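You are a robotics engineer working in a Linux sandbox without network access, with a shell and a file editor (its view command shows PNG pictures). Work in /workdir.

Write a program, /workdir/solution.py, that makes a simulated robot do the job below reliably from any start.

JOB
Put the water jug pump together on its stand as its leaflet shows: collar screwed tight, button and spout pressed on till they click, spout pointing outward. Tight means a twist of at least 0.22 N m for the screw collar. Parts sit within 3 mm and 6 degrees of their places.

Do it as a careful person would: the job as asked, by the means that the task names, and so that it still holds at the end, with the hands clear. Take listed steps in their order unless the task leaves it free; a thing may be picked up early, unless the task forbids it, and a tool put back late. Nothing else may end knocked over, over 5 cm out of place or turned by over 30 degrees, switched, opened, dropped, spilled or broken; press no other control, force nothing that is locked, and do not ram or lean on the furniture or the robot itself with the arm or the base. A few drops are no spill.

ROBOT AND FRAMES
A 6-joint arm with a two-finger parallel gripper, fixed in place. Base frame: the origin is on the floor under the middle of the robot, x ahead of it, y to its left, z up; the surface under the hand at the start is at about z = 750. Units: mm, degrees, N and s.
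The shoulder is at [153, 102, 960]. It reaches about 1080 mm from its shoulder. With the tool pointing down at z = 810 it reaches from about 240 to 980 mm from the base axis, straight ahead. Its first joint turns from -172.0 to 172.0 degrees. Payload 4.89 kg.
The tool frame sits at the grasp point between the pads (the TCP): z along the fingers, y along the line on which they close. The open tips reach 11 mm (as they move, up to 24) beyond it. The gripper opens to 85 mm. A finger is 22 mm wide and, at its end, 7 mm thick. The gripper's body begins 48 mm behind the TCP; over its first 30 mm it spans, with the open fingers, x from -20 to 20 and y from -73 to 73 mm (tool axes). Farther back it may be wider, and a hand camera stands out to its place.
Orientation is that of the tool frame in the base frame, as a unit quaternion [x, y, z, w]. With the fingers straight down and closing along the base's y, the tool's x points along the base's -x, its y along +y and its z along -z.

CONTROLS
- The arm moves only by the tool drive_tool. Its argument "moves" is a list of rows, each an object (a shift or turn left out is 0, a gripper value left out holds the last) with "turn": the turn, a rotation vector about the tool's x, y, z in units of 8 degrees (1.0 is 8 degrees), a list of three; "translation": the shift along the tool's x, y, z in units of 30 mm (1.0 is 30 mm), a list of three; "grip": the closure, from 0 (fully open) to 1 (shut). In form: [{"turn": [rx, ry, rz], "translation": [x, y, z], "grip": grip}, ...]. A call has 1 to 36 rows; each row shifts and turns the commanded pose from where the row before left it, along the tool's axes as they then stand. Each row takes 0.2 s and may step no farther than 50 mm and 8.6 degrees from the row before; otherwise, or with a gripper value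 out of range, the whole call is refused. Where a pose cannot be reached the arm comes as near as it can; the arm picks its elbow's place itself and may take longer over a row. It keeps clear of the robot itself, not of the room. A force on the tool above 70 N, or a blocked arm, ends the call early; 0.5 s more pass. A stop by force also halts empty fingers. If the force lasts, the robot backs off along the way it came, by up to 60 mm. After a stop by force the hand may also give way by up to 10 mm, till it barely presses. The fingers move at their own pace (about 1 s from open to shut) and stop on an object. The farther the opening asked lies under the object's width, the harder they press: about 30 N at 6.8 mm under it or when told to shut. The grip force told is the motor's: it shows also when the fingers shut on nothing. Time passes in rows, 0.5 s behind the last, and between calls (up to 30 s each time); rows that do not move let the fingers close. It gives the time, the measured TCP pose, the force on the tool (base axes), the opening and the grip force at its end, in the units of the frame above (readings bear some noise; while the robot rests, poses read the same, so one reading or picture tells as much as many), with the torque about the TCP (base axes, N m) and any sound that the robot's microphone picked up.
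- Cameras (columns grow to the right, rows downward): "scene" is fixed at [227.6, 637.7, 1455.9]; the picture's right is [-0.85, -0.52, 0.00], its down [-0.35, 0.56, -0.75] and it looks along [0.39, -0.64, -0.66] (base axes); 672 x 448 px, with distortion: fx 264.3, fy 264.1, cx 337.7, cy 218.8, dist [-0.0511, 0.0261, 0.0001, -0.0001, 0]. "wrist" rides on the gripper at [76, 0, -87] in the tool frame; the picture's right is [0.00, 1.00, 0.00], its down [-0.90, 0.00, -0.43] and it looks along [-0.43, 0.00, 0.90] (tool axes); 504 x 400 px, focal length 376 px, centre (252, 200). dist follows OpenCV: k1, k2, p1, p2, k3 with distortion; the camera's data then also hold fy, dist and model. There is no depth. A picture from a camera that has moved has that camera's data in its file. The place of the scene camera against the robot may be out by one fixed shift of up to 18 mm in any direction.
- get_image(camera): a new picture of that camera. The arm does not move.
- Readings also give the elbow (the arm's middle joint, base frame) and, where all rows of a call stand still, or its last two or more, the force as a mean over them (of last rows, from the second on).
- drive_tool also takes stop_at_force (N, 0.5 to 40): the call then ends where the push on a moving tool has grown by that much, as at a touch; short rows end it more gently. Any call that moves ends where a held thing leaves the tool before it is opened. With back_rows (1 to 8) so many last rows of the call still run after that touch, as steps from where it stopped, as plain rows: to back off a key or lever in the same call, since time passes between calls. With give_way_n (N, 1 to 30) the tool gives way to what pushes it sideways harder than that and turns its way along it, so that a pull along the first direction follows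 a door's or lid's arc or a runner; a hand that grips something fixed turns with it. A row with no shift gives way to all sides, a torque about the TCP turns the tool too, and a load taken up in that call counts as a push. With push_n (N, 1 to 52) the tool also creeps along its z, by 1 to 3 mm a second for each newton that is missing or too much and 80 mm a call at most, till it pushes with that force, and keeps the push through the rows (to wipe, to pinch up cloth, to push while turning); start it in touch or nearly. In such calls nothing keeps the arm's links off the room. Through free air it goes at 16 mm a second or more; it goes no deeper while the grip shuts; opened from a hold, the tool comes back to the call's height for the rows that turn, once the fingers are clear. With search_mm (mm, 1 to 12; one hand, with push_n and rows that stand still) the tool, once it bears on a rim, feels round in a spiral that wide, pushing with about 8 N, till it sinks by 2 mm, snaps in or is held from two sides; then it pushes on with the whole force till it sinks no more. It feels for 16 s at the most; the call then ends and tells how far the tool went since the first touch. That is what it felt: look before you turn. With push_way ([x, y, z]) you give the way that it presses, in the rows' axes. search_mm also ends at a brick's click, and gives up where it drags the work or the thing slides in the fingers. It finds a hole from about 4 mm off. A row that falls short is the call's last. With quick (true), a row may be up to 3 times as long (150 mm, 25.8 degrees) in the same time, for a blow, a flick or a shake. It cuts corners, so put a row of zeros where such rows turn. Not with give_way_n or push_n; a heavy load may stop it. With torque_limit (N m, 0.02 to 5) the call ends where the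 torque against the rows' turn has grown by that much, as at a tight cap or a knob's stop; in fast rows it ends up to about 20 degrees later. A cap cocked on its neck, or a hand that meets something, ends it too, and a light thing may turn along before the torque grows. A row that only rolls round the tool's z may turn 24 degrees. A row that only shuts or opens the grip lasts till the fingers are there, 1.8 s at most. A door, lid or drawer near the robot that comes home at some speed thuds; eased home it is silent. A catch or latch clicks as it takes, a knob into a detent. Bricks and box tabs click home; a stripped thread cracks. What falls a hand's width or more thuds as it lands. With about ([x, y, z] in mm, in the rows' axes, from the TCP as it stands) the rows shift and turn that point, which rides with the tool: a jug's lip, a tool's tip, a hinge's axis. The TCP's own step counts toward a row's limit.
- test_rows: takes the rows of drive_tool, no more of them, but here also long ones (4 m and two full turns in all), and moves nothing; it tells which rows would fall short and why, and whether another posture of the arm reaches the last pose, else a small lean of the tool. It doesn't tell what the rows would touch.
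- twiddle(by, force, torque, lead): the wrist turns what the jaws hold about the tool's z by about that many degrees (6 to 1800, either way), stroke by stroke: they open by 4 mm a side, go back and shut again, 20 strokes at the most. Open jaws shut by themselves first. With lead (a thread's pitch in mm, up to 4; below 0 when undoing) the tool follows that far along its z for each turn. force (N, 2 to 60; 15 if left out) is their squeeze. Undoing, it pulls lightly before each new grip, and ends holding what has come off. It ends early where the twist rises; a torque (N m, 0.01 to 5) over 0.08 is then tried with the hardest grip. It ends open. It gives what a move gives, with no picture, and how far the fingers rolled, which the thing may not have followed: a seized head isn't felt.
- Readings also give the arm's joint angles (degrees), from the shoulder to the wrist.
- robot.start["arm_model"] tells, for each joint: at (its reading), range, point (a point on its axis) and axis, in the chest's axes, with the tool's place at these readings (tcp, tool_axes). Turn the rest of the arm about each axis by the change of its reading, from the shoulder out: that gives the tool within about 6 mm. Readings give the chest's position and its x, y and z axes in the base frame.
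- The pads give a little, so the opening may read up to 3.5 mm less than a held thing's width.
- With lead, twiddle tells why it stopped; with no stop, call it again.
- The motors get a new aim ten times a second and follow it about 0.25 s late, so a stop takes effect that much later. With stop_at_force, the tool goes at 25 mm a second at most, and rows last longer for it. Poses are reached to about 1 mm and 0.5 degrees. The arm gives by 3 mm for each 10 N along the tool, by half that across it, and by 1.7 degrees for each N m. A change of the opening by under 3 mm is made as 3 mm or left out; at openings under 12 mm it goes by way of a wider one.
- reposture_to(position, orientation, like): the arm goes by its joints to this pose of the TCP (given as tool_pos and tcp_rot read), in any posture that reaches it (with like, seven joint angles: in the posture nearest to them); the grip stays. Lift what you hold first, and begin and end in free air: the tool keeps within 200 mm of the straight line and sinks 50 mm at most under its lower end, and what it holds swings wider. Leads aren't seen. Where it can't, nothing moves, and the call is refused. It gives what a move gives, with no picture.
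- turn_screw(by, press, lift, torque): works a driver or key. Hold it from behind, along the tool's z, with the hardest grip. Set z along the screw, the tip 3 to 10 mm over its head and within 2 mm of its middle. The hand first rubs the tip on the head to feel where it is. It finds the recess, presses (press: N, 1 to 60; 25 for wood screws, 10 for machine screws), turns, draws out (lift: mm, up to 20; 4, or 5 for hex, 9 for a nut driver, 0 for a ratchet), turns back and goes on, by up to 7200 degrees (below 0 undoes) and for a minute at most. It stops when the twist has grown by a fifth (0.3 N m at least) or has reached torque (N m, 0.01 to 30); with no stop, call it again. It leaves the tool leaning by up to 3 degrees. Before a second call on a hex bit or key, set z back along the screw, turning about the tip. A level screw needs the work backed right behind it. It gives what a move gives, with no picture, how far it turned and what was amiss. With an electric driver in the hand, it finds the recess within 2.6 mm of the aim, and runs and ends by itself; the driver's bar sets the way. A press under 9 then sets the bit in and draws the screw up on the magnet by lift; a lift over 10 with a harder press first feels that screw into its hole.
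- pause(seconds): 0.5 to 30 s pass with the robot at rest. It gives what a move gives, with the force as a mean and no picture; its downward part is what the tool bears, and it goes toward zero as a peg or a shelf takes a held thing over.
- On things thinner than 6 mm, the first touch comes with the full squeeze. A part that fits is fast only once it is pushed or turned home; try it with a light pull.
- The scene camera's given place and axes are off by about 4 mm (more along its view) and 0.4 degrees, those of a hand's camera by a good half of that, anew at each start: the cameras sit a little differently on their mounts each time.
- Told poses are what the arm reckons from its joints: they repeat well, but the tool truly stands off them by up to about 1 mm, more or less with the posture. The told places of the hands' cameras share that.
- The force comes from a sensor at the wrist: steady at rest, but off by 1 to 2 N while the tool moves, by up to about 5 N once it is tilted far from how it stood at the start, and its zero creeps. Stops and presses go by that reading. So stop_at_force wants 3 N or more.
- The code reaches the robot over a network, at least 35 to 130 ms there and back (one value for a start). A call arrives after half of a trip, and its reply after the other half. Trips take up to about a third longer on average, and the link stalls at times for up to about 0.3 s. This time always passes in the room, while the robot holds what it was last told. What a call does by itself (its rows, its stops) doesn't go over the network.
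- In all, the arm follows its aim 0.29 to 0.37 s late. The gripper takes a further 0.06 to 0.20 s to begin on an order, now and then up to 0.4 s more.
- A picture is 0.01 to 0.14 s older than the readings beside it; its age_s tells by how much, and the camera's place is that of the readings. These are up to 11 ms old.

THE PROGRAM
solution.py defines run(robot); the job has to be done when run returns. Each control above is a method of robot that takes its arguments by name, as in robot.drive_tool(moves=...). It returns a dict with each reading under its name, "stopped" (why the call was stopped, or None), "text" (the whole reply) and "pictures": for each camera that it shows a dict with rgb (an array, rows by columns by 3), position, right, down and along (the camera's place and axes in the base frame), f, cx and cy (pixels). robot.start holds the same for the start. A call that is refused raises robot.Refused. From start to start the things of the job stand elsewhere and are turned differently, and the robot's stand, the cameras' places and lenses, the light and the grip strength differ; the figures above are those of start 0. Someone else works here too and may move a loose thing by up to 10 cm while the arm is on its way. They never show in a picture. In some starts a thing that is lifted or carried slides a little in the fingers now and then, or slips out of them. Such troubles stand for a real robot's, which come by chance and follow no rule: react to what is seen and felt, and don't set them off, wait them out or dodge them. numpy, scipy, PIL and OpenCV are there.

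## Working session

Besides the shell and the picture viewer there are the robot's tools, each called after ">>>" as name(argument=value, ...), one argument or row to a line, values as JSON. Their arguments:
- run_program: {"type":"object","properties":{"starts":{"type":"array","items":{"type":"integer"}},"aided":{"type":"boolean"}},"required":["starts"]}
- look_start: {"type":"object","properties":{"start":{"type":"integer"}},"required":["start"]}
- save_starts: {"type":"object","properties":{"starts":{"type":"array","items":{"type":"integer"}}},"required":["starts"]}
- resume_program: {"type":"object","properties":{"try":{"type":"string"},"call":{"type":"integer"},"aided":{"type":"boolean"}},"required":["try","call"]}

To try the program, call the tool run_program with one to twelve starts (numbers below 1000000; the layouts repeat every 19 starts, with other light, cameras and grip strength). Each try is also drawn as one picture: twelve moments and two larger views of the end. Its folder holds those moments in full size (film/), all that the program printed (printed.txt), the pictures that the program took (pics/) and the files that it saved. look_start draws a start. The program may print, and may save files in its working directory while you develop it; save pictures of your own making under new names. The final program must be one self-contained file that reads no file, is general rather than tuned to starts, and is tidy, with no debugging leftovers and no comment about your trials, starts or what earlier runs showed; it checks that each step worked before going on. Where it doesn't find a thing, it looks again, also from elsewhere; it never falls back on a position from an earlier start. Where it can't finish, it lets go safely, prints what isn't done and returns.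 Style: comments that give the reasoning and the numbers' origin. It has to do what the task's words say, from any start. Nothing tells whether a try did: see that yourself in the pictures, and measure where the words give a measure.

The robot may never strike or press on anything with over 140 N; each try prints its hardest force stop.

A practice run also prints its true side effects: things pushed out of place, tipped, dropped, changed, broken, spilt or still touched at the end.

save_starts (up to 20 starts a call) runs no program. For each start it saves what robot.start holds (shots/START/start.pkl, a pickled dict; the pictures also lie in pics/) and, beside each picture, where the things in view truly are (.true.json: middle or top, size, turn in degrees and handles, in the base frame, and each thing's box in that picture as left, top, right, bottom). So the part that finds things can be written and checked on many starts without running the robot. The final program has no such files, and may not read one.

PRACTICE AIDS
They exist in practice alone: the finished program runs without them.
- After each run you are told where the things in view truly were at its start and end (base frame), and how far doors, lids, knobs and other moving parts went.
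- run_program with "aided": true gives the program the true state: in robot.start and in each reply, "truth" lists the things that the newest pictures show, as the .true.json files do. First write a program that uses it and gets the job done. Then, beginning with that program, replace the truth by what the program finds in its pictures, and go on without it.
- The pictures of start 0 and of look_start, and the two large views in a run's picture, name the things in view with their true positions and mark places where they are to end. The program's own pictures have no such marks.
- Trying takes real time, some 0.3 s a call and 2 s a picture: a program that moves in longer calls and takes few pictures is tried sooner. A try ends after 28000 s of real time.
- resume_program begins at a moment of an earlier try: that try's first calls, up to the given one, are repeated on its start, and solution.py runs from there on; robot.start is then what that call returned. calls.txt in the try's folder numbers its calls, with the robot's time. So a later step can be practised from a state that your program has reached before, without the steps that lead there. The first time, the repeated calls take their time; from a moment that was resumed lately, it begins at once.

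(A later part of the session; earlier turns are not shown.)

View /workdir/pics/a.png

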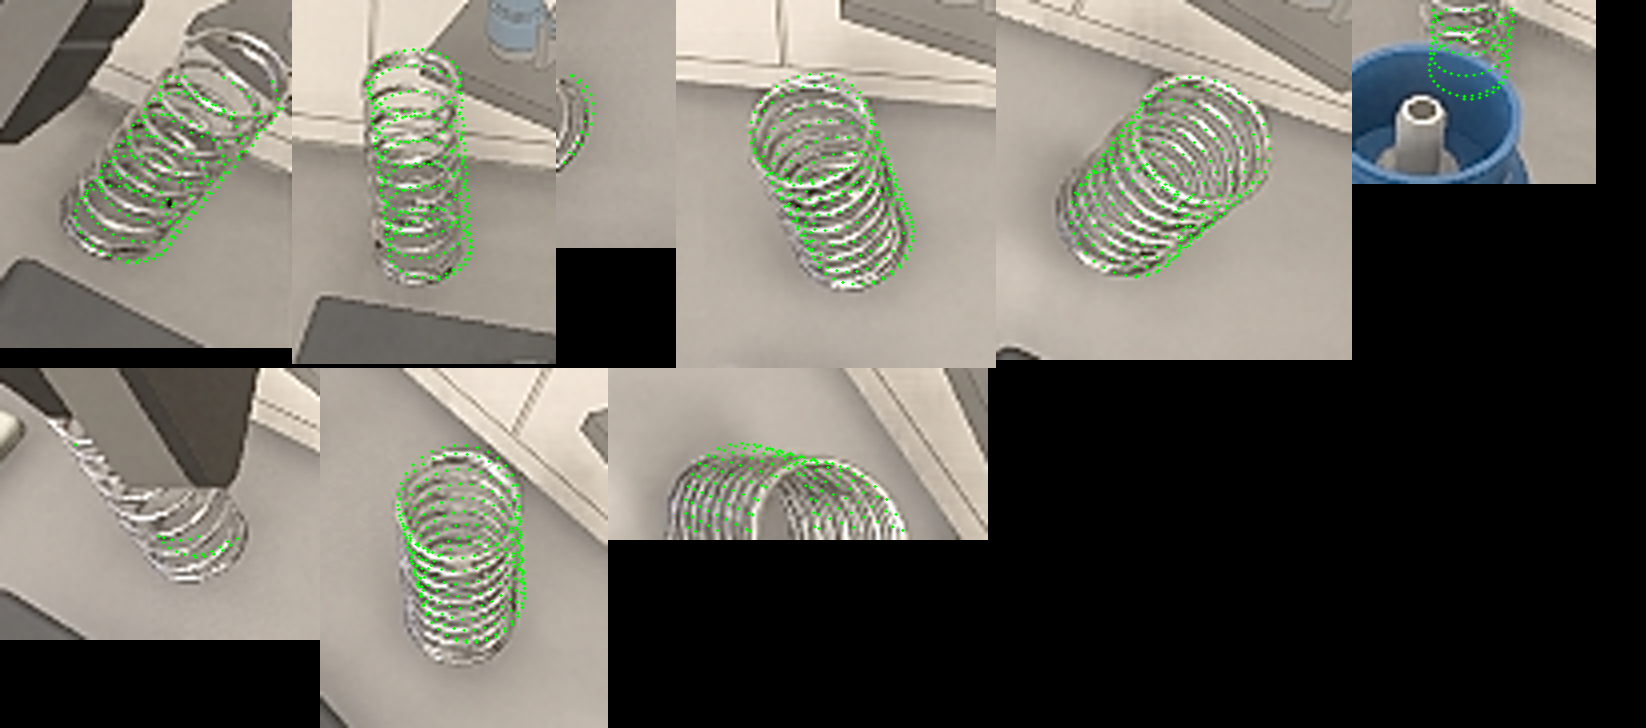

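```bash
cd /workdir && ls && wc -l src/* && cat src/f_bench.py
```

```text
__pycache__
cache
dev
old
pics
runs
shots
solution.py
src
src_036
src_040
start0
tab.py
   87 src/a_geom.py
  151 src/b_shape.py
  112 src/c_parts.py
   68 src/d_hand.py
  285 src/e_vision.py
  233 src/f_bench.py
  243 src/g_plan.py
   67 src/h_arm.py
  573 src/i_job.py
 1819 total


# ---------------------------------------------------------------------------
# What is known of the things on the table.
# ---------------------------------------------------------------------------
SURE = 0.36  # share of the outline from which a thing counts as seen; see Match


class Trouble(Exception):
    """A step did not go as planned; the job looks again and tries anew."""


class Lost(Exception):
    """A part is nowhere to be seen, so the job can't go on."""


class Terrain:
    """The heights of things over the table, in 2 mm cells of the leaflet's frame."""
    CORNER, SIZE = np.array([-800, -950]), (800, 600)

    def __init__(self, leaflet, things):
        self.back, self.maps = inv(leaflet), {}
        self.tops = np.full(self.SIZE, TABLE, np.float32)
        for shape, place in things:
            self.add(apply(place, shape.skin))

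    def add(self, points):
        np.maximum.at(self.tops, self.cells(points), points[:, 2])

    def cells(self, points):
        xy = (points @ self.back[:2, :3].T + self.back[:2, 3] - self.CORNER) / 2
        return tuple(np.clip(xy[..., k], 0, self.SIZE[k] - 1).astype(int) for k in (0, 1))

    def height(self, points, side=2):
        """The highest thing within side mm of each point."""
        if side not in self.maps:
            tops = cv2.dilate(self.tops, cv2.getStructuringElement(cv2.MORPH_ELLIPSE, (side + 1,) * 2))
            # A wall stands 115 mm or more behind the leaflet's middle, and another 600 mm to its right.
            tops[:, (100 - self.CORNER[1]) // 2:] = tops[(570 - self.CORNER[0]) // 2:] = np.inf
            self.maps[side] = tops
        return self.maps[side][self.cells(points)]

    def lack(self, points, side=2):
        """How far these points have to go up to be clear; below 0 they are clear by that much."""
        return float((self.height(points, side) - points[:, 2]).max())


def has_prints(view, leaflet):
    """Whether the dark pictures show: along most of their borders it is far darker inside than outside."""
    rims = [(corners[1:].mean(0), np.r_[corners[1:], (corners[1:] + corners[:-1]) / 2]) for corners in PRINTS]
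    inner, outer = (view.pixels(apply(inv(view.camera) @ leaflet,
                                      np.concatenate([middle + scale * (rim - middle) for middle, rim in rims])))
                    for scale in (0.75, 1.2))
    darker = view.image[view.cells(inner)].sum(1) < 0.65 * view.image[view.cells(outer)].sum(1)
    darker = darker[view.shows(inner) & view.shows(outer)]
    return len(darker) >= 6 and darker.mean() > 0.6


def find_leaflet(view):
    """Searches 340 to 960 mm ahead of the camera; the leaflet faces the robot to within 36 degrees."""
    points = [view.camera[:3, 3] * [1, 1, 0] + spin(EZ * (heading(view.camera[:3, 2]) + aside)) @ [ahead, 0, TABLE]
              for ahead in (450, 650, 850) for aside in (-24, -8, 8, 24)]
    starts = [upright(p, outward(p) - 90 + yaw) for p in points for yaw in range(-36, 37, 6)]
    return best(match for match in search(LEAFLET, [view], starts, 112, 14)
                if tint(LEAFLET, [view], match.place, GREY) > 0.7 and has_prints(view, match.place))


def flipped(part, place):
    """The same place for a part that may go in either way up, with its ends changed over."""
    return place @ pose(2 * part.shape.middle * EZ, spin(EX * 180))


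class Bench:
    def __init__(self, leaflet):
        self.leaflet = leaflet
        self.boards, self.holders = [], []  # (shape, pose) each
        self.stand = None
        self.seated = {}                    # part: pose in the stand's frame
        self.loose = {}                     # part: pose in the base frame

    def pump(self, but=None):
        return [(part.shape, self.stand @ place) for part, place in self.seated.items() if part is not but]

    def plates(self):
        return self.boards + ([] if self.stand is None else [(STAND, self.stand)])

    def things(self, but=None):
        return ([(LEAFLET, self.leaflet)] + self.plates() + self.holders + self.pump(but)
                + [(part.shape, place) for part, place in self.loose.items() if part is not but])

    def terrain(self, but=None):
        return Terrain(self.leaflet, self.things(but))

    def crest(self):
        """The height of the pump's top, as far as it is built."""
        return max(apply(place, shape.skin)[:, 2].max() for shape, place in self.pump() + [(STAND, self.stand)])

    def screens(self, point, but=None):
        """The things near enough to hide something at this point."""
        return [(shape, place) for shape, place in self.things(but)
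                if norm(apply(place, shape.middle) - point) < shape.radius + 110]

    def goal(self, part, host=-1):
        """Where a part comes to rest, upright and in line with the top of one of its hosts."""
        place = raised(part.seat, part.proud)
        if part.hosts:
            host = part.hosts[host]
            mouth = [*part.seat[:2, 3], 40 if host is body else host.shape.bounds[1, 2]]
            place[:2, 3] = apply(self.seated[host], mouth)[:2]
        return self.stand @ place

    def follow_stand(self, views, others=()):
        """Measures the stand anew, with a search if it is no longer where it was. Gives how far it has gone."""
        match = fit(STAND, views, self.stand, FLAT, reaches=(5, 3, 2, 2), others=[*self.pump(), *others])
        if match.share < 0.5 or match.count < 60:
            # The camera of a leaning hand may see nothing but the top of the pump.
            for part in {body, collar} & set(self.seated):
                top = fit(part.shape, views, self.stand @ self.seated[part], (2, 2, 2, 0.3, 0.3, 0.3),
                          reaches=(8, 4, 2, 2), others=[*self.pump(part), *others])
                if top.share > 0.5 and top.count > 20:
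                    return norm((top.place - self.stand @ self.seated[part])[:2, 3])
            starts = [self.stand @ upright((0, 0, 0), yaw) for yaw in range(-30, 31, 5)]
            for near in search(STAND, views, starts, 120, 6, others, keep=3):
                pump = [(part.shape, near.place @ place) for part, place in self.seated.items()]
                match = best([match, fit(STAND, views, near.place, FLAT, others=[*pump, *others])])
        gone = norm(apply(match.place, grid((-50, 50), (0,))) - apply(self.stand, grid((-50, 50), (0,)))).max()
        if match.share < (SURE if gone < 6 else 0.55):  # a search may settle on the leaflet's pictures, with up to 0.45
            raise Trouble("the stand is not in sight")
        self.stand = match.place
        return gone

    def tiles(self, xs, ys, yaws):
        return [self.leaflet @ upright(point, yaw) for point in grid(xs, ys) for yaw in yaws]

    def find_stand(self, views, others=()):
        """Searches the table in front of the leaflet. The plate looks the same half a turn round, so each find
        is tried both ways; its height is left free, to take up what the camera's place is off."""
        tiles = self.tiles((-300, -100, 100, 300), (-430, -230), np.arange(0, 180, 7.5))
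        starts = [place @ upright(STAND.middle, yaw) @ pose(-STAND.middle)
                  for _, place in scans(STAND, views, tiles, 100, 8)[:4] for yaw in (0, 180)]
        found = best(fit(STAND, facing(views, start[:3, 3], STAND.radius), start, (8, 8, 5, 0.01, 0.01, 5),
                         reaches=(14, 8, 5, 3, 2, 2), others=others) for start in starts)
        found.place[2, 3] = TABLE
        return found

    def find_boards(self, views):
        self.boards, self.holders = [], []
        tiles = self.tiles(range(-400, 401, 200), (-430, -230), np.arange(0, 90, 7.5))
        others = self.things()
        for match in search(BOARD, views, tiles, 100, 8, others, keep=10):
            taken = any(norm((match.place - place)[:2, 3]) < 150 for _, place in self.plates())
            if len(self.boards) == 2 or match.share < SURE or taken:
                continue
            self.boards.append((BOARD, match.place))
            holder, shape = max(((fit(shape, views, match.place @ upright((0, 0, 0), yaw) @ pose(at),
                                      (2, 2, 0.01, 0.01, 0.01, 0.01), reaches=(4, 2, 2)), shape)
                                 for at, shape in HOLDERS for yaw in (0, 90, 180, 270)), key=lambda pair: pair[0].merit)
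            self.holders.append((shape, holder.place))

    def find(self, part, views, points=None):
        """Looks for a part, lying any way, round the given points or else anywhere on the table."""
        shape = part.shape
        if points is None:
            everywhere = apply(self.leaflet, grid(range(-570, 571, 6), range(-760, 100, 6), (15, 45)))
            points = [place[:3, 3] + 55 * EZ for _, place in self.holders if part is spout]
            points += spots(views, part.colour, everywhere, self.things(part), 24 if part.colour == GREY else 4)
        beds = Terrain(self.leaflet, self.plates() + self.pump())
        reach = 4 * round((0.55 * shape.radius + 8) / 4)
        found, top, plain = Match(), 0.2, part in (riser, spout)
        for point in points:
            starts = [pose(point, rest) @ pose(-shape.middle) for rest in part.rests]
            finds = scans(shape, views, starts, reach, 4, lambda p: beds.tops[beds.cells(p)])
            # Most parts stand on their feet, so the best upright find gets a fit even where it scores less.
            standing = [(score, place) for score, place in finds if tilt_of(place) < 1 and score > 0.5 * top]
            for score, place in standing[:1] + [find for find in finds[:6] if find[0] > 0.8 * top]:
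                match = self.judge(part, views, place)
                if match.count and (not plain or clutter(shape, views, match.place) < 0.8 * match.share):
                    found, top = best([found, match]), max(top, score)
            if found.share > 0.5 and top > 0.3 and found.count > 150:  # one view gives some 100 points
                break
        return self.turned(part, views, found)

    def turned(self, part, views, match):
        """The bulk of some parts fits in any turn about their axis, so these are tried all round.
        A fit of the coil can settle with a false lean, so one that nearly stands is tried upright under its top."""
        step = {spring: 45, body: 18, spout: 24}.get(part)
        if not step or match.share < 0.15:
            return match
        start, spread = match.place, FREE
        if part is spring and tilt_of(start) < 8:
            start, spread = pose(apply(start, 64 * EZ) - 64 * EZ), (4, 4, 4, 0.03, 0.03, 12)
        return best([match] + [self.judge(part, views, start @ upright((0, 0, 0), turn), spread=spread)
                               for turn in range(0, 360, step)])

    def judge(self, part, views, start, **options):
        """Fits a loose part; no match if it has the wrong colour or lies in something else."""
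        middle = apply(start, part.shape.middle)
        others = self.screens(middle, part)
        views = facing(views, middle, part.shape.radius)
        match = fit(part.shape, views, start, others=others, **options)
        skin = apply(match.place, part.shape.skin[::4])
        # A flat foot may seem sunk into what it stands on, so it counts as inside only if it is so 3 mm higher too.
        inside = max([min(shape.holds(apply(inv(place), skin + up * EZ)).mean() for up in (0, 3))
                      for shape, place in others] + [0])
        sunk = inside > 0.15 or skin[:, 2].min() < TABLE - 5
        if sunk or tint(part.shape, views, match.place, part.colour, others) < 0.5:
            return Match()
        if part.reversible and tilt_of(match.place) > 90:
            match.place = flipped(part, match.place)
        return match

    def find_parts(self, views):
        """Large and coloured parts first, since what is found is struck out for the rest.
        The coil's wire shows faintly from so far, so less is asked of it if it stands upright."""
        self.loose = {}
        for part in (body, collar, bung, button, ring, spout, bellows, spring, riser):
            if part not in self.seated:
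                match = self.find(part, views)
                if match.share > (0.8 if part is spring and match.count and tilt_of(match.place) < 3 else 1) * SURE:
                    self.loose[part] = match.place

    def review(self, views):
        """Where these views should show a loose part and do not, it is looked for close by. If there
        is no trace of it, it is struck out, so that it does not seem to stand in another's way."""
        for part, place in list(self.loose.items()):
            middle = apply(place, part.shape.middle)
            match = fit(part.shape, views, place, others=self.screens(middle, part))
            if match.count > 100 and match.share < SURE:
                found = self.find(part, views, [middle])
                if found.share > SURE:
                    self.loose[part] = found.place
                elif match.share < 0.6 * SURE:
                    del self.loose[part]
```

```bash
cd /workdir && cat src/e_vision.py && cat /tmp/q.py; cat dev/data.py dev/t_survey.py
```

```text
# ---------------------------------------------------------------------------
# Seeing: shapes are fitted to the edges in pictures of the hand camera.
# ---------------------------------------------------------------------------
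def camera_of(picture):
    axes = np.array([picture[k] for k in ("right", "down", "along")]).T
    return pose(picture["position"], Rotation.from_matrix(axes).as_matrix())


def likeness(pixels, colour):
    """How well each pixel has this hue; 13 degrees in colour space cover gloss and shade."""
    cosine = np.minimum(unit(pixels + 4) @ unit(np.array(colour, np.float32)), 1)
    return np.exp(-(np.degrees(np.arccos(cosine)) / 13) ** 4)


class View:
    """One picture with its camera, its colour slopes and the pixels that the fingers leave clear."""

    def __init__(self, picture, gap, told_mount, mount):
        self.rgb, self.f, self.gap = picture["rgb"], picture["f"], gap
        self.centre = np.array([picture["cx"], picture["cy"]]) - 0.5  # pixel middles lie at whole numbers
        self.tool = camera_of(picture) @ inv(told_mount)
        self.mount_at(mount)
        self.image = cv2.GaussianBlur(self.rgb.astype(np.float32), (0, 0), 0.7)
        # The grey fingers are in every picture and tell its cast, which shows a third stronger on so dark a thing.
        self.image /= (1 + np.median(self.image[2:-2, 2:-2][self.clear[2:-2, 2:-2] == 0], 0)) ** 0.75
        self.image *= 128 / np.percentile(self.image, 60)
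        self.slope = [cv2.Sobel(self.image, -1, 1 - k, k, scale=1 / 8) for k in (0, 1)]
        # The median slope is that of the grain; an edge counts half when it is 3 times as steep.
        self.faint = max(3 * float(np.median(norm(self.slope[0]))), 2.5)

    def mount_at(self, mount):
        """Takes the camera to sit at this pose in the tool frame."""
        self.camera = self.tool @ mount
        self.clear = np.zeros(self.rgb.shape[:2], np.uint8)
        self.clear[2:-2, 2:-2] = 1
        for low, high, _ in list(zip(*hand_boxes(self.gap)))[:10]:
            self.paint(self.clear, apply(inv(mount), grid(*zip(low - 0.7, high + 0.7))))
        self.responses = {}

    def paint(self, mask, points):
        """Zeroes the convex patch that these points (camera's frame) cover."""
        uv = np.clip(self.pixels(points[points[:, 2] > 5]), -3000, 3000)
        if len(uv) > 2:
            cv2.fillConvexPoly(mask, cv2.convexHull(np.round(uv).astype(np.int32)), 0)

    def pixels(self, points):
        """Pixels of points given in the camera's frame."""
        return self.centre + self.f * points[..., :2] / np.maximum(points[..., 2:], 1.0)

    def cells(self, uv):
        """Rows and columns; what lies outside the picture goes to its border, which is never clear."""
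        return (np.clip(uv[..., 1] + 0.5, 0, self.clear.shape[0] - 1).astype(int),
                np.clip(uv[..., 0] + 0.5, 0, self.clear.shape[1] - 1).astype(int))

    def shows(self, uv):
        return self.clear[self.cells(uv)] > 0

    def hidden(self, points, others):
        """Which points (base frame) lie behind one of the other things."""
        hidden = np.zeros(len(points), bool)
        for other, where in others:
            hidden[~hidden] = other.hides(apply(inv(where), points[~hidden]), apply(inv(where), self.camera[:3, 3]))
        return hidden

    def edges(self, shape, place, others=()):
        """The visible outline of a shape at a place in the camera's frame: points, pixels, normals."""
        points, tangents = shape.outline(inv(place)[:3, 3])
        points, tangents = apply(place, points), tangents @ place[:3, :3].T
        uv = self.pixels(points)
        run = self.pixels(points + 0.1 * tangents) - uv
        keep = self.shows(uv) & (norm(run) > 0.03 * self.f / points[:, 2])  # not seen end on
        keep[keep] = ~self.hidden(apply(self.camera, points[keep]), others)
        return points[keep], uv[keep], unit(run[keep])[:, ::-1] * [1, -1]

    def across(self, uv, normals, offsets, thin):
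        """How much of an edge (thin: of a bright line) lies at each offset along each normal."""
        nx, ny = normals[:, 0, None, None], normals[:, 1, None, None]

        def slopes(shifts):
            at = (uv[:, None, None] + shifts[:, None, None] * normals[:, None, None]
                  + np.array([-1.5, 0, 1.5])[:, None] * (normals[:, ::-1] * [-1, 1])[:, None, None])
            at = at.astype(np.float32).reshape(len(uv), -1, 2)
            return np.array([cv2.remap(s, at, None, cv2.INTER_LINEAR).reshape(len(uv), -1, 3, 3).mean(2)
                             for s in self.slope])
        gx, gy = (slopes(offsets - 1) - slopes(offsets + 1)) / 2 if thin else slopes(offsets)
        strength = (gx * nx + gy * ny).sum(-1) / np.sqrt(3) if thin else norm(gx * nx + gy * ny)
        return np.maximum(strength - norm(gx * ny - gy * nx), 0)

    def match(self, uv, normals, reach, thin):
        """For each outline pixel the offset to the likeliest edge nearby, and how clear that is (0 to 1)."""
        offsets = np.arange(-reach - 1, reach + 1.01, 0.5)
        g = self.across(uv, normals, offsets, thin)
        before, mid, after = g[:, :-2], g[:, 1:-1], g[:, 2:]
        clarity = mid ** 2 / (mid ** 2 + self.faint ** 2) * ((mid >= before) & (mid > after))
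        merit = clarity * mid ** 0.25 * np.exp(-(offsets[1:-1] / reach) ** 2 * 1.5)
        pick = np.arange(len(uv)), merit.argmax(1)
        bend = np.minimum(before[pick] - 2 * mid[pick] + after[pick], -1e-6)
        return offsets[1:-1][pick[1]] + np.clip(0.25 * (before - after)[pick] / bend, -0.3, 0.3), clarity[pick]

    @cached_property
    def grain(self):
        """For each pixel how clear an edge runs through it, and twice the angle of its normal (radians)."""
        gx, gy = self.slope
        stretch, shear = (gx * gx - gy * gy).sum(2), 2 * (gx * gy).sum(2)
        power = np.hypot(stretch, shear)
        return power / (power + self.faint ** 2), np.arctan2(shear, stretch)

    def response(self, slack):
        """For eight directions, in percent: does an edge within slack pixels run this way rather than any way?"""
        if slack not in self.responses:
            clarity, double = self.grain
            disc = cv2.getStructuringElement(cv2.MORPH_ELLIPSE, (2 * slack + 1,) * 2)
            maps = np.array([cv2.dilate(clarity * np.maximum(np.cos(double - k * np.pi / 4), 0) ** 2, disc)
                             for k in range(8)], np.float32)
            self.responses[slack] = (100 * (maps - 0.7 * maps.mean(0)) * self.clear).astype(np.int8)
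        return self.responses[slack]

    def cue(self, colour, free):
        """Where a thing may be: its colour or, for a colourless one, edges that run more than one way."""
        if colour != GREY:
            return cv2.GaussianBlur(likeness(self.image, colour) * free, (0, 0), 10)
        clarity, double = self.grain
        weight = clarity ** 2 * free * cv2.erode(likeness(self.image, GREY), np.ones((5, 5)))
        total, stretch, shear = (cv2.GaussianBlur(weight * m, (0, 0), 12) for m in (1, np.cos(double), np.sin(double)))
        return total - 0.8 * np.hypot(stretch, shear)


def adjust(shape, views, place, spread, reaches=(8, 5, 3, 2, 2), others=()):
    """Least squares on the edges. place(x, view) is the shape's pose in that view's camera; x starts at 0
    with the given spread. Returns x, the share of the outline that lies on edges, and its count of points."""
    spread = np.array(spread, float)
    x = np.zeros(len(spread))
    for reach in reaches:
        rows, misses, clarity, rough = [], [], [], []
        for view in views:
            now = place(x, view)
            points, uv, normals = view.edges(shape, now, others)
            if len(uv) < 8:
                continue
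            own = apply(inv(now), points)
            rows.append(np.array([((view.pixels(apply(place(x + d, view), own)) - uv) * normals).sum(1) / 0.01
                                  for d in 0.01 * np.eye(len(x))]).T)
            rough.append(shape.rough * view.f / points[:, 2])
            miss, clear = view.match(uv, normals, reach + round(rough[-1].mean()), shape.thin)
            misses.append(miss)
            clarity.append(clear)
        if not rows:
            return x, 0.0, 0
        rows, misses, clarity, rough = map(np.concatenate, (rows, misses, clarity, rough))
        step, scatter = np.zeros(len(x)), np.hypot(0.3 * reach, rough)
        for _ in range(5):
            # Neighbouring points err together, hence the factor 0.25 against the spread.
            weight = 0.25 * clarity / (scatter ** 2 + (misses - rows @ step) ** 2)
            step = np.linalg.solve(rows.T * weight @ rows + np.diag(spread ** -2.0),
                                   rows.T @ (weight * misses) - x / spread ** 2)
        x = x + step
    return x, float(np.mean(clarity * np.exp(-((misses - rows @ step) / np.hypot(1.2, rough)) ** 2))), len(misses)


class Match:
    """A pose, and the share of the outline that lies on edges there. A thing that is there reaches
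    0.5 to 0.9, one that is not about 0.15. Of two matches, the one with more outline weighs more."""

    def __init__(self, place=None, share=0.0, count=0):
        self.place, self.share, self.count = place, share, count
        self.merit = (share - 0.15) * count ** 0.3 if count else -1.0


def best(matches):
    return max(matches, key=lambda match: match.merit, default=Match())


FREE = (6, 6, 6, 12, 12, 12)           # spreads of a fit: shifts along, then turns about, the thing's own axes
FLAT = (8, 8, 0.01, 0.01, 0.01, 5)     # a thing that stands flat on the table


def fit(shape, views, start, spread=FREE, **options):
    """The pose near start in which the shape fits the views best."""
    def nudged(x):
        return start @ pose(shape.middle + x[:3], spin(x[3:])) @ pose(-shape.middle)
    x, share, count = adjust(shape, views, lambda x, view: inv(view.camera) @ nudged(x), spread, **options)
    return Match(nudged(x), share, count)


def scan(shape, views, start, shifts, slack):
    """Tries the shape at start plus each of the shifts (base frame); gives the best score and its pose."""
    total, count = np.zeros(len(shifts)), np.zeros(len(shifts))
    for view in views:
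        place = inv(view.camera) @ start
        points, tangents = shape.sketch(inv(place)[:3, 3])
        points = apply(place, points)
        run = view.pixels(points + tangents @ place[:3, :3].T) - view.pixels(points)
        way = np.round(np.arctan2(-run[:, 0], run[:, 1]) * 8 / np.pi).astype(int) % 8
        cells = view.cells(view.pixels(points + (shifts @ view.camera[:3, :3])[:, None]))
        total += view.response(slack)[(way, *cells)].mean(1) / 100
        count += view.clear[cells].mean(1)
    score = total / (count + 0.4)  # a glimpse of a corner must not win
    return score.max(), pose(shifts[score.argmax()]) @ start


def facing(views, point, radius):
    """The views in which something of a ball round the point can show."""
    def faces(view):
        p = apply(inv(view.camera), point)
        return p[2] > 30 and np.all(np.abs(p[:2]) < view.centre / view.f * p[2] + 0.7 * radius)
    return [view for view in views if faces(view)]


def scans(shape, views, starts, reach, step, ground=None):
    """Scans a square round each start pose; gives scores and poses, the best first.
    With ground, a function of points, each trial pose is set down on what lies under it."""
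    square = grid(*[np.arange(-reach, reach + 0.1, step)] * 2)
    finds = []
    for start in starts:
        shifts = square
        if ground:
            skin = apply(start, shape.skin[::3])
            foot = skin[skin[:, 2] < skin[:, 2].min() + 1].mean(0)
            shifts = square + np.outer(ground(foot + square) - foot[2], EZ)
        seen = facing(views, apply(start, shape.middle), shape.radius + reach)
        finds.append(scan(shape, seen, start, shifts, max(1, round(step / 3))))
    return sorted(finds, key=lambda find: -find[0])


def search(shape, views, starts, reach, step, others=(), keep=5):
    """For a large thing that stands flat: fits the most promising finds of a scan and gives them, the best first."""
    matches = [fit(shape, facing(views, apply(place, shape.middle), shape.radius), place, FLAT,
                   reaches=(step + 4, 8, 5, 3, 2, 2), others=others)
               for _, place in scans(shape, views, starts, reach, step)[:keep]]
    return sorted(matches, key=lambda match: -match.merit)


def tint(shape, views, place, colour, others=()):
    """The share of a shape's picture that has the colour."""
    points, values = apply(place, shape.skin[::1 + len(shape.skin) // 150]), [np.zeros(1)]
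    for view in facing(views, apply(place, shape.middle), shape.radius):
        uv = view.pixels(apply(inv(view.camera), points))
        values.append(likeness(view.image[view.cells(uv[view.shows(uv) & ~view.hidden(points, others)])], colour))
    return float(np.concatenate(values).mean())


def clutter(shape, views, place):
    """How much of an edge there is 5 pixels to either side of the outline. Among the turns of the coil any outline
    finds edges, but as many beside it; beside a plain part that is truly there, it is under 0.6 of the share."""
    values = [np.zeros(1)]
    for view in views:
        _, uv, normals = view.edges(shape, inv(view.camera) @ place)
        values += [view.match(uv + side * normals, normals, 1, False)[1] for side in (-5, 5) if len(uv)]
    return float(np.concatenate(values).mean())


def spots(views, colour, points, others, count):
    """Those of the points where the views agree best that there is something which is not known yet."""
    total, seen = np.zeros(len(points)), np.zeros(len(points))
    for view in views:
        free = view.clear.copy()
        for other, where in others:
            place = inv(view.camera) @ where
            if other in (STAND, BOARD):  # a part may lie on these, so only their edges are struck out
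                free[view.cells(view.edges(other, place)[1])] = 0
            else:
                view.paint(free, apply(place, other.skin[::5]))
        free = cv2.erode(free, np.ones((9, 9), np.uint8))
        cells = view.cells(view.pixels(apply(inv(view.camera), points)))
        total += np.sqrt(np.maximum(view.cue(colour, free), 0))[cells] * free[cells]
        seen += free[cells]
    score, found = total / (seen + 0.5), []
    while len(found) < count and score.max() > 0.05:
        found.append(points[score.argmax()])
        score[norm((points - found[-1])[:, :2]) < 36] = 0
    return found


def calibrate(views, stand, mount):
    """Fits the stand and the camera's pose on the hand together, in views that turn round the stand.
    The camera may be 8 mm off along the fingers, too far for one fit, so it starts from three depths."""
    def fitted(stand, mount):
        def seats(x):
            return stand @ upright(x[:3], x[3]), mount @ pose(x[4:7], spin(x[7:]))
        x, share, _ = adjust(STAND, views, lambda x, view: inv(view.tool @ seats(x)[1]) @ seats(x)[0],
                             (4, 4, 0.3, 3, 3, 3, 3, 0.3, 0.3, 0.3), reaches=(14, 8, 5, 3, 2, 2))
        return (share, *seats(x))
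    return max((fitted(stand, raised(mount, depth)) for depth in (-6, 0, 6)), key=lambda result: result[0])
exec(open('/workdir/dev/data.py').read())
import re
run='041_start151'; R=Run(run); tr=open('/workdir/runs/%s/trace.txt'%run).read(); ims=[]
for m in list(re.finditer(r' *\d+ +(\d+) +\d+ +survey +(\d+)',tr))[:4]:
    k,c=int(m[1]),int(m[2]); V=[R(i) for i in range(k-c+1,k+1)]; b=R.bench(max(k,22)); b.loose.pop(spring,None)
    true=upright((729,147,750),75)
    M=best(b.judge(spring,V,true@upright((0,0,0),t)) for t in range(0,360,45)); o=b.screens(true[:3,3],spring)
    F=best(fit(SPRING,facing(V,true[:3,3],40),true@upright((0,0,0),t),others=o) for t in range(0,360,45))
    print(k,'judge %.2f'%M.share,M.count,'fit %.2f'%F.share,F.count,F.place[:3,3],'tint %.2f'%tint(SPRING,V,F.place,GREY,o))
    everywhere = apply(b.leaflet, grid(range(-570, 571, 6), range(-760, 100, 6), (15, 45)))
    S=np.array(spots(V,GREY,everywhere,b.things(spring),24)); d=norm((S-true[:3,3])[:,:2]); print('  spot rank',d.argmin(),d.min())
    beds = Terrain(b.leaflet, b.plates() + b.pump())
    starts = [pose(S[d.argmin()], rest) @ pose(-SPRING.middle) for rest in spring.rests]
    finds=scans(SPRING, V, starts, 28, 4, lambda p: beds.tops[beds.cells(p)])
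    for score, place in finds[:4]+[f for f in finds if tilt_of(f[1])<1]:
        m=b.judge(spring,V,place); print('   %.2f'%score,place[:3,3],round(tilt_of(place)),'%.2f'%m.share,m.count)
    if len(ims)<10: ims+=[overlay(v,[(SPRING,F.place)],sc=4,pad=20) for v in facing(V,true[:3,3],10)]
sheet(ims,'/workdir/pics/a.png')
exec(open('/workdir/dev/lib.py').read())
MOUNT=pose((77.05,-0.15,-86.25),np.array([[0,1,0],[-0.9024,0,-0.4309],[-0.4309,0,0.9024]]).T)
def load(k):
    d=glob.glob('/workdir/runs/02[23]_start%d'%(38+k))[0]
    L=pickle.load(open(d+'/log.pkl','rb')); truth={}
    for e in L[::-1]:
        for t in e[3]: truth.setdefault(t['name'],t)
    return [View(e[1],e[2],MOUNT,MOUNT) for e in L],truth
def err(part,place,t):
    c=apply(place,part.shape.middle); return '%s %.0f,%.0f t%d/%d'%(part.name.split()[1][:4],norm((c-t['centre'])[:2]),(c-t['centre'])[2],tilt_of(place),t['tilt'])
def bench(k,views=True):
    V,tr=load(k) if views else ([],None); lf,st,mount,bo,ho,lo=pickle.load(open('/workdir/cache/bench%d.pkl'%k,'rb'))
    b=Bench(lf); b.stand=st; b.boards=[(BOARD,p) for p in bo[:2]]; b.holders=[(HOLDERS[0 if t else 1][1],p) for t,p in ho[:2]]
    b.loose={p:lo[p.name] for p in PARTS if p.name in lo}
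    for v in V: v.mount_at(mount)
    return b,V,tr
def pic(run,call,gap=85,shift=None,mount=None):
    f='/workdir/runs/%s/pics/%03d_wrist'%(run,call); p=json.load(open(f+'.json')); p['rgb']=cv2.imread(f+'.png')[:,:,::-1].copy()
    return View(p,gap,MOUNT,mount if mount is not None else pose(shift)@MOUNT if shift is not None else MOUNT)
def calls(run): return sorted(int(os.path.basename(f).split('_')[0]) for f in glob.glob('/workdir/runs/%s/pics/*_wrist.png'%run))[1:]
class Run:
    """Pictures of a traced run, with the calibrated mount."""
    def __init__(s,run):
        s.run=run; s.C=calls(run); f='/workdir/cache/%s.pkl'%run
        if os.path.exists('/workdir/runs/%s/log.pkl'%run):
            s.log=pickle.load(open('/workdir/runs/%s/log.pkl'%run,'rb')); s.told,s.mount,s.stand=s.log['told'],s.log['mount'],s.log['stand']; return
        s.log=None
        st=pickle.load(open('/workdir/shots/%s/start.pkl'%run.split('start')[1],'rb'))
        s.told=s.mount=inv(pose(st['tool_pos'],Rotation.from_quat(st['tcp_rot']).as_matrix()))@camera_of(st['pictures']['wrist'])
        if not os.path.exists(f):
            import re
            m=re.search(r'\d+ +(\d+) +\d+ explore +stand \[([^\]]*)\] t\S+ y(\S+)',open('/workdir/runs/%s/printed.txt'%run).read())
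            n=int(m[1]); pickle.dump(calibrate([s(k) for k in range(n-3,n+1)],upright([float(x) for x in m[2].split()],float(m[3])),s.told)[1:],open(f,'wb'))
        s.stand,s.mount=pickle.load(open(f,'rb'))
    def __call__(s,n,gap=85):
        if s.log: gap=s.log['pics'][n]['gap']
        f='/workdir/runs/%s/pics/%03d_wrist'%(s.run,s.C[n-1]); p=json.load(open(f+'.json')); p['rgb']=cv2.imread(f+'.png')[:,:,::-1].copy()
        return View(p,gap,s.told,s.mount)
    def bench(s,n):
        e=s.log['pics'][n]; b=Bench(e['leaflet']); b.stand=e['stand']; N={p.name:p for p in PARTS}
        b.boards=[(BOARD,p) for p in e['boards']]; b.holders=[(HOLDERS[k][1],p) for k,p in e['holders']]
        b.loose={N[k]:v for k,v in e['loose'].items()}; b.seated={N[k]:v for k,v in e['seated'].items()}; return b
exec(open('/workdir/dev/data.py').read())
import re
for run in sys.argv[1:]:
    run=run.rstrip('/').split('/')[-1]; R=Run(run); tr=open('/workdir/runs/%s/trace.txt'%run).read()
    n=int(re.search(r' *\d+ +(\d+) +\d+ explore  stand',tr)[1]); m=re.search(r' *\d+ +(\d+) +\d+ +survey  (\d+)',tr); k,c=int(m[1]),int(m[2])
    V=[R(i) for i in range(k-c+1,k+1)]; b=R.bench(n+1); e=R.log['pics'][k]; s=[]; t0=time.time()
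    b.find_parts(V)
    for p in PARTS:
        t=e['truth'].get(p.name)
        if p not in b.loose: s.append(p.name+' missing')
        elif t and (norm(apply(b.loose[p],p.shape.middle)-t['centre'])>(8 if p is not spout else 10) or abs(tilt_of(b.loose[p])-t['tilt'])>10): s.append('%s %.0f t%.0f/%d'%(p.name,norm(apply(b.loose[p],p.shape.middle)-t['centre']),tilt_of(b.loose[p]),t['tilt']))
    print(run,'%.0fs'%(time.time()-t0),s,flush=True)
```

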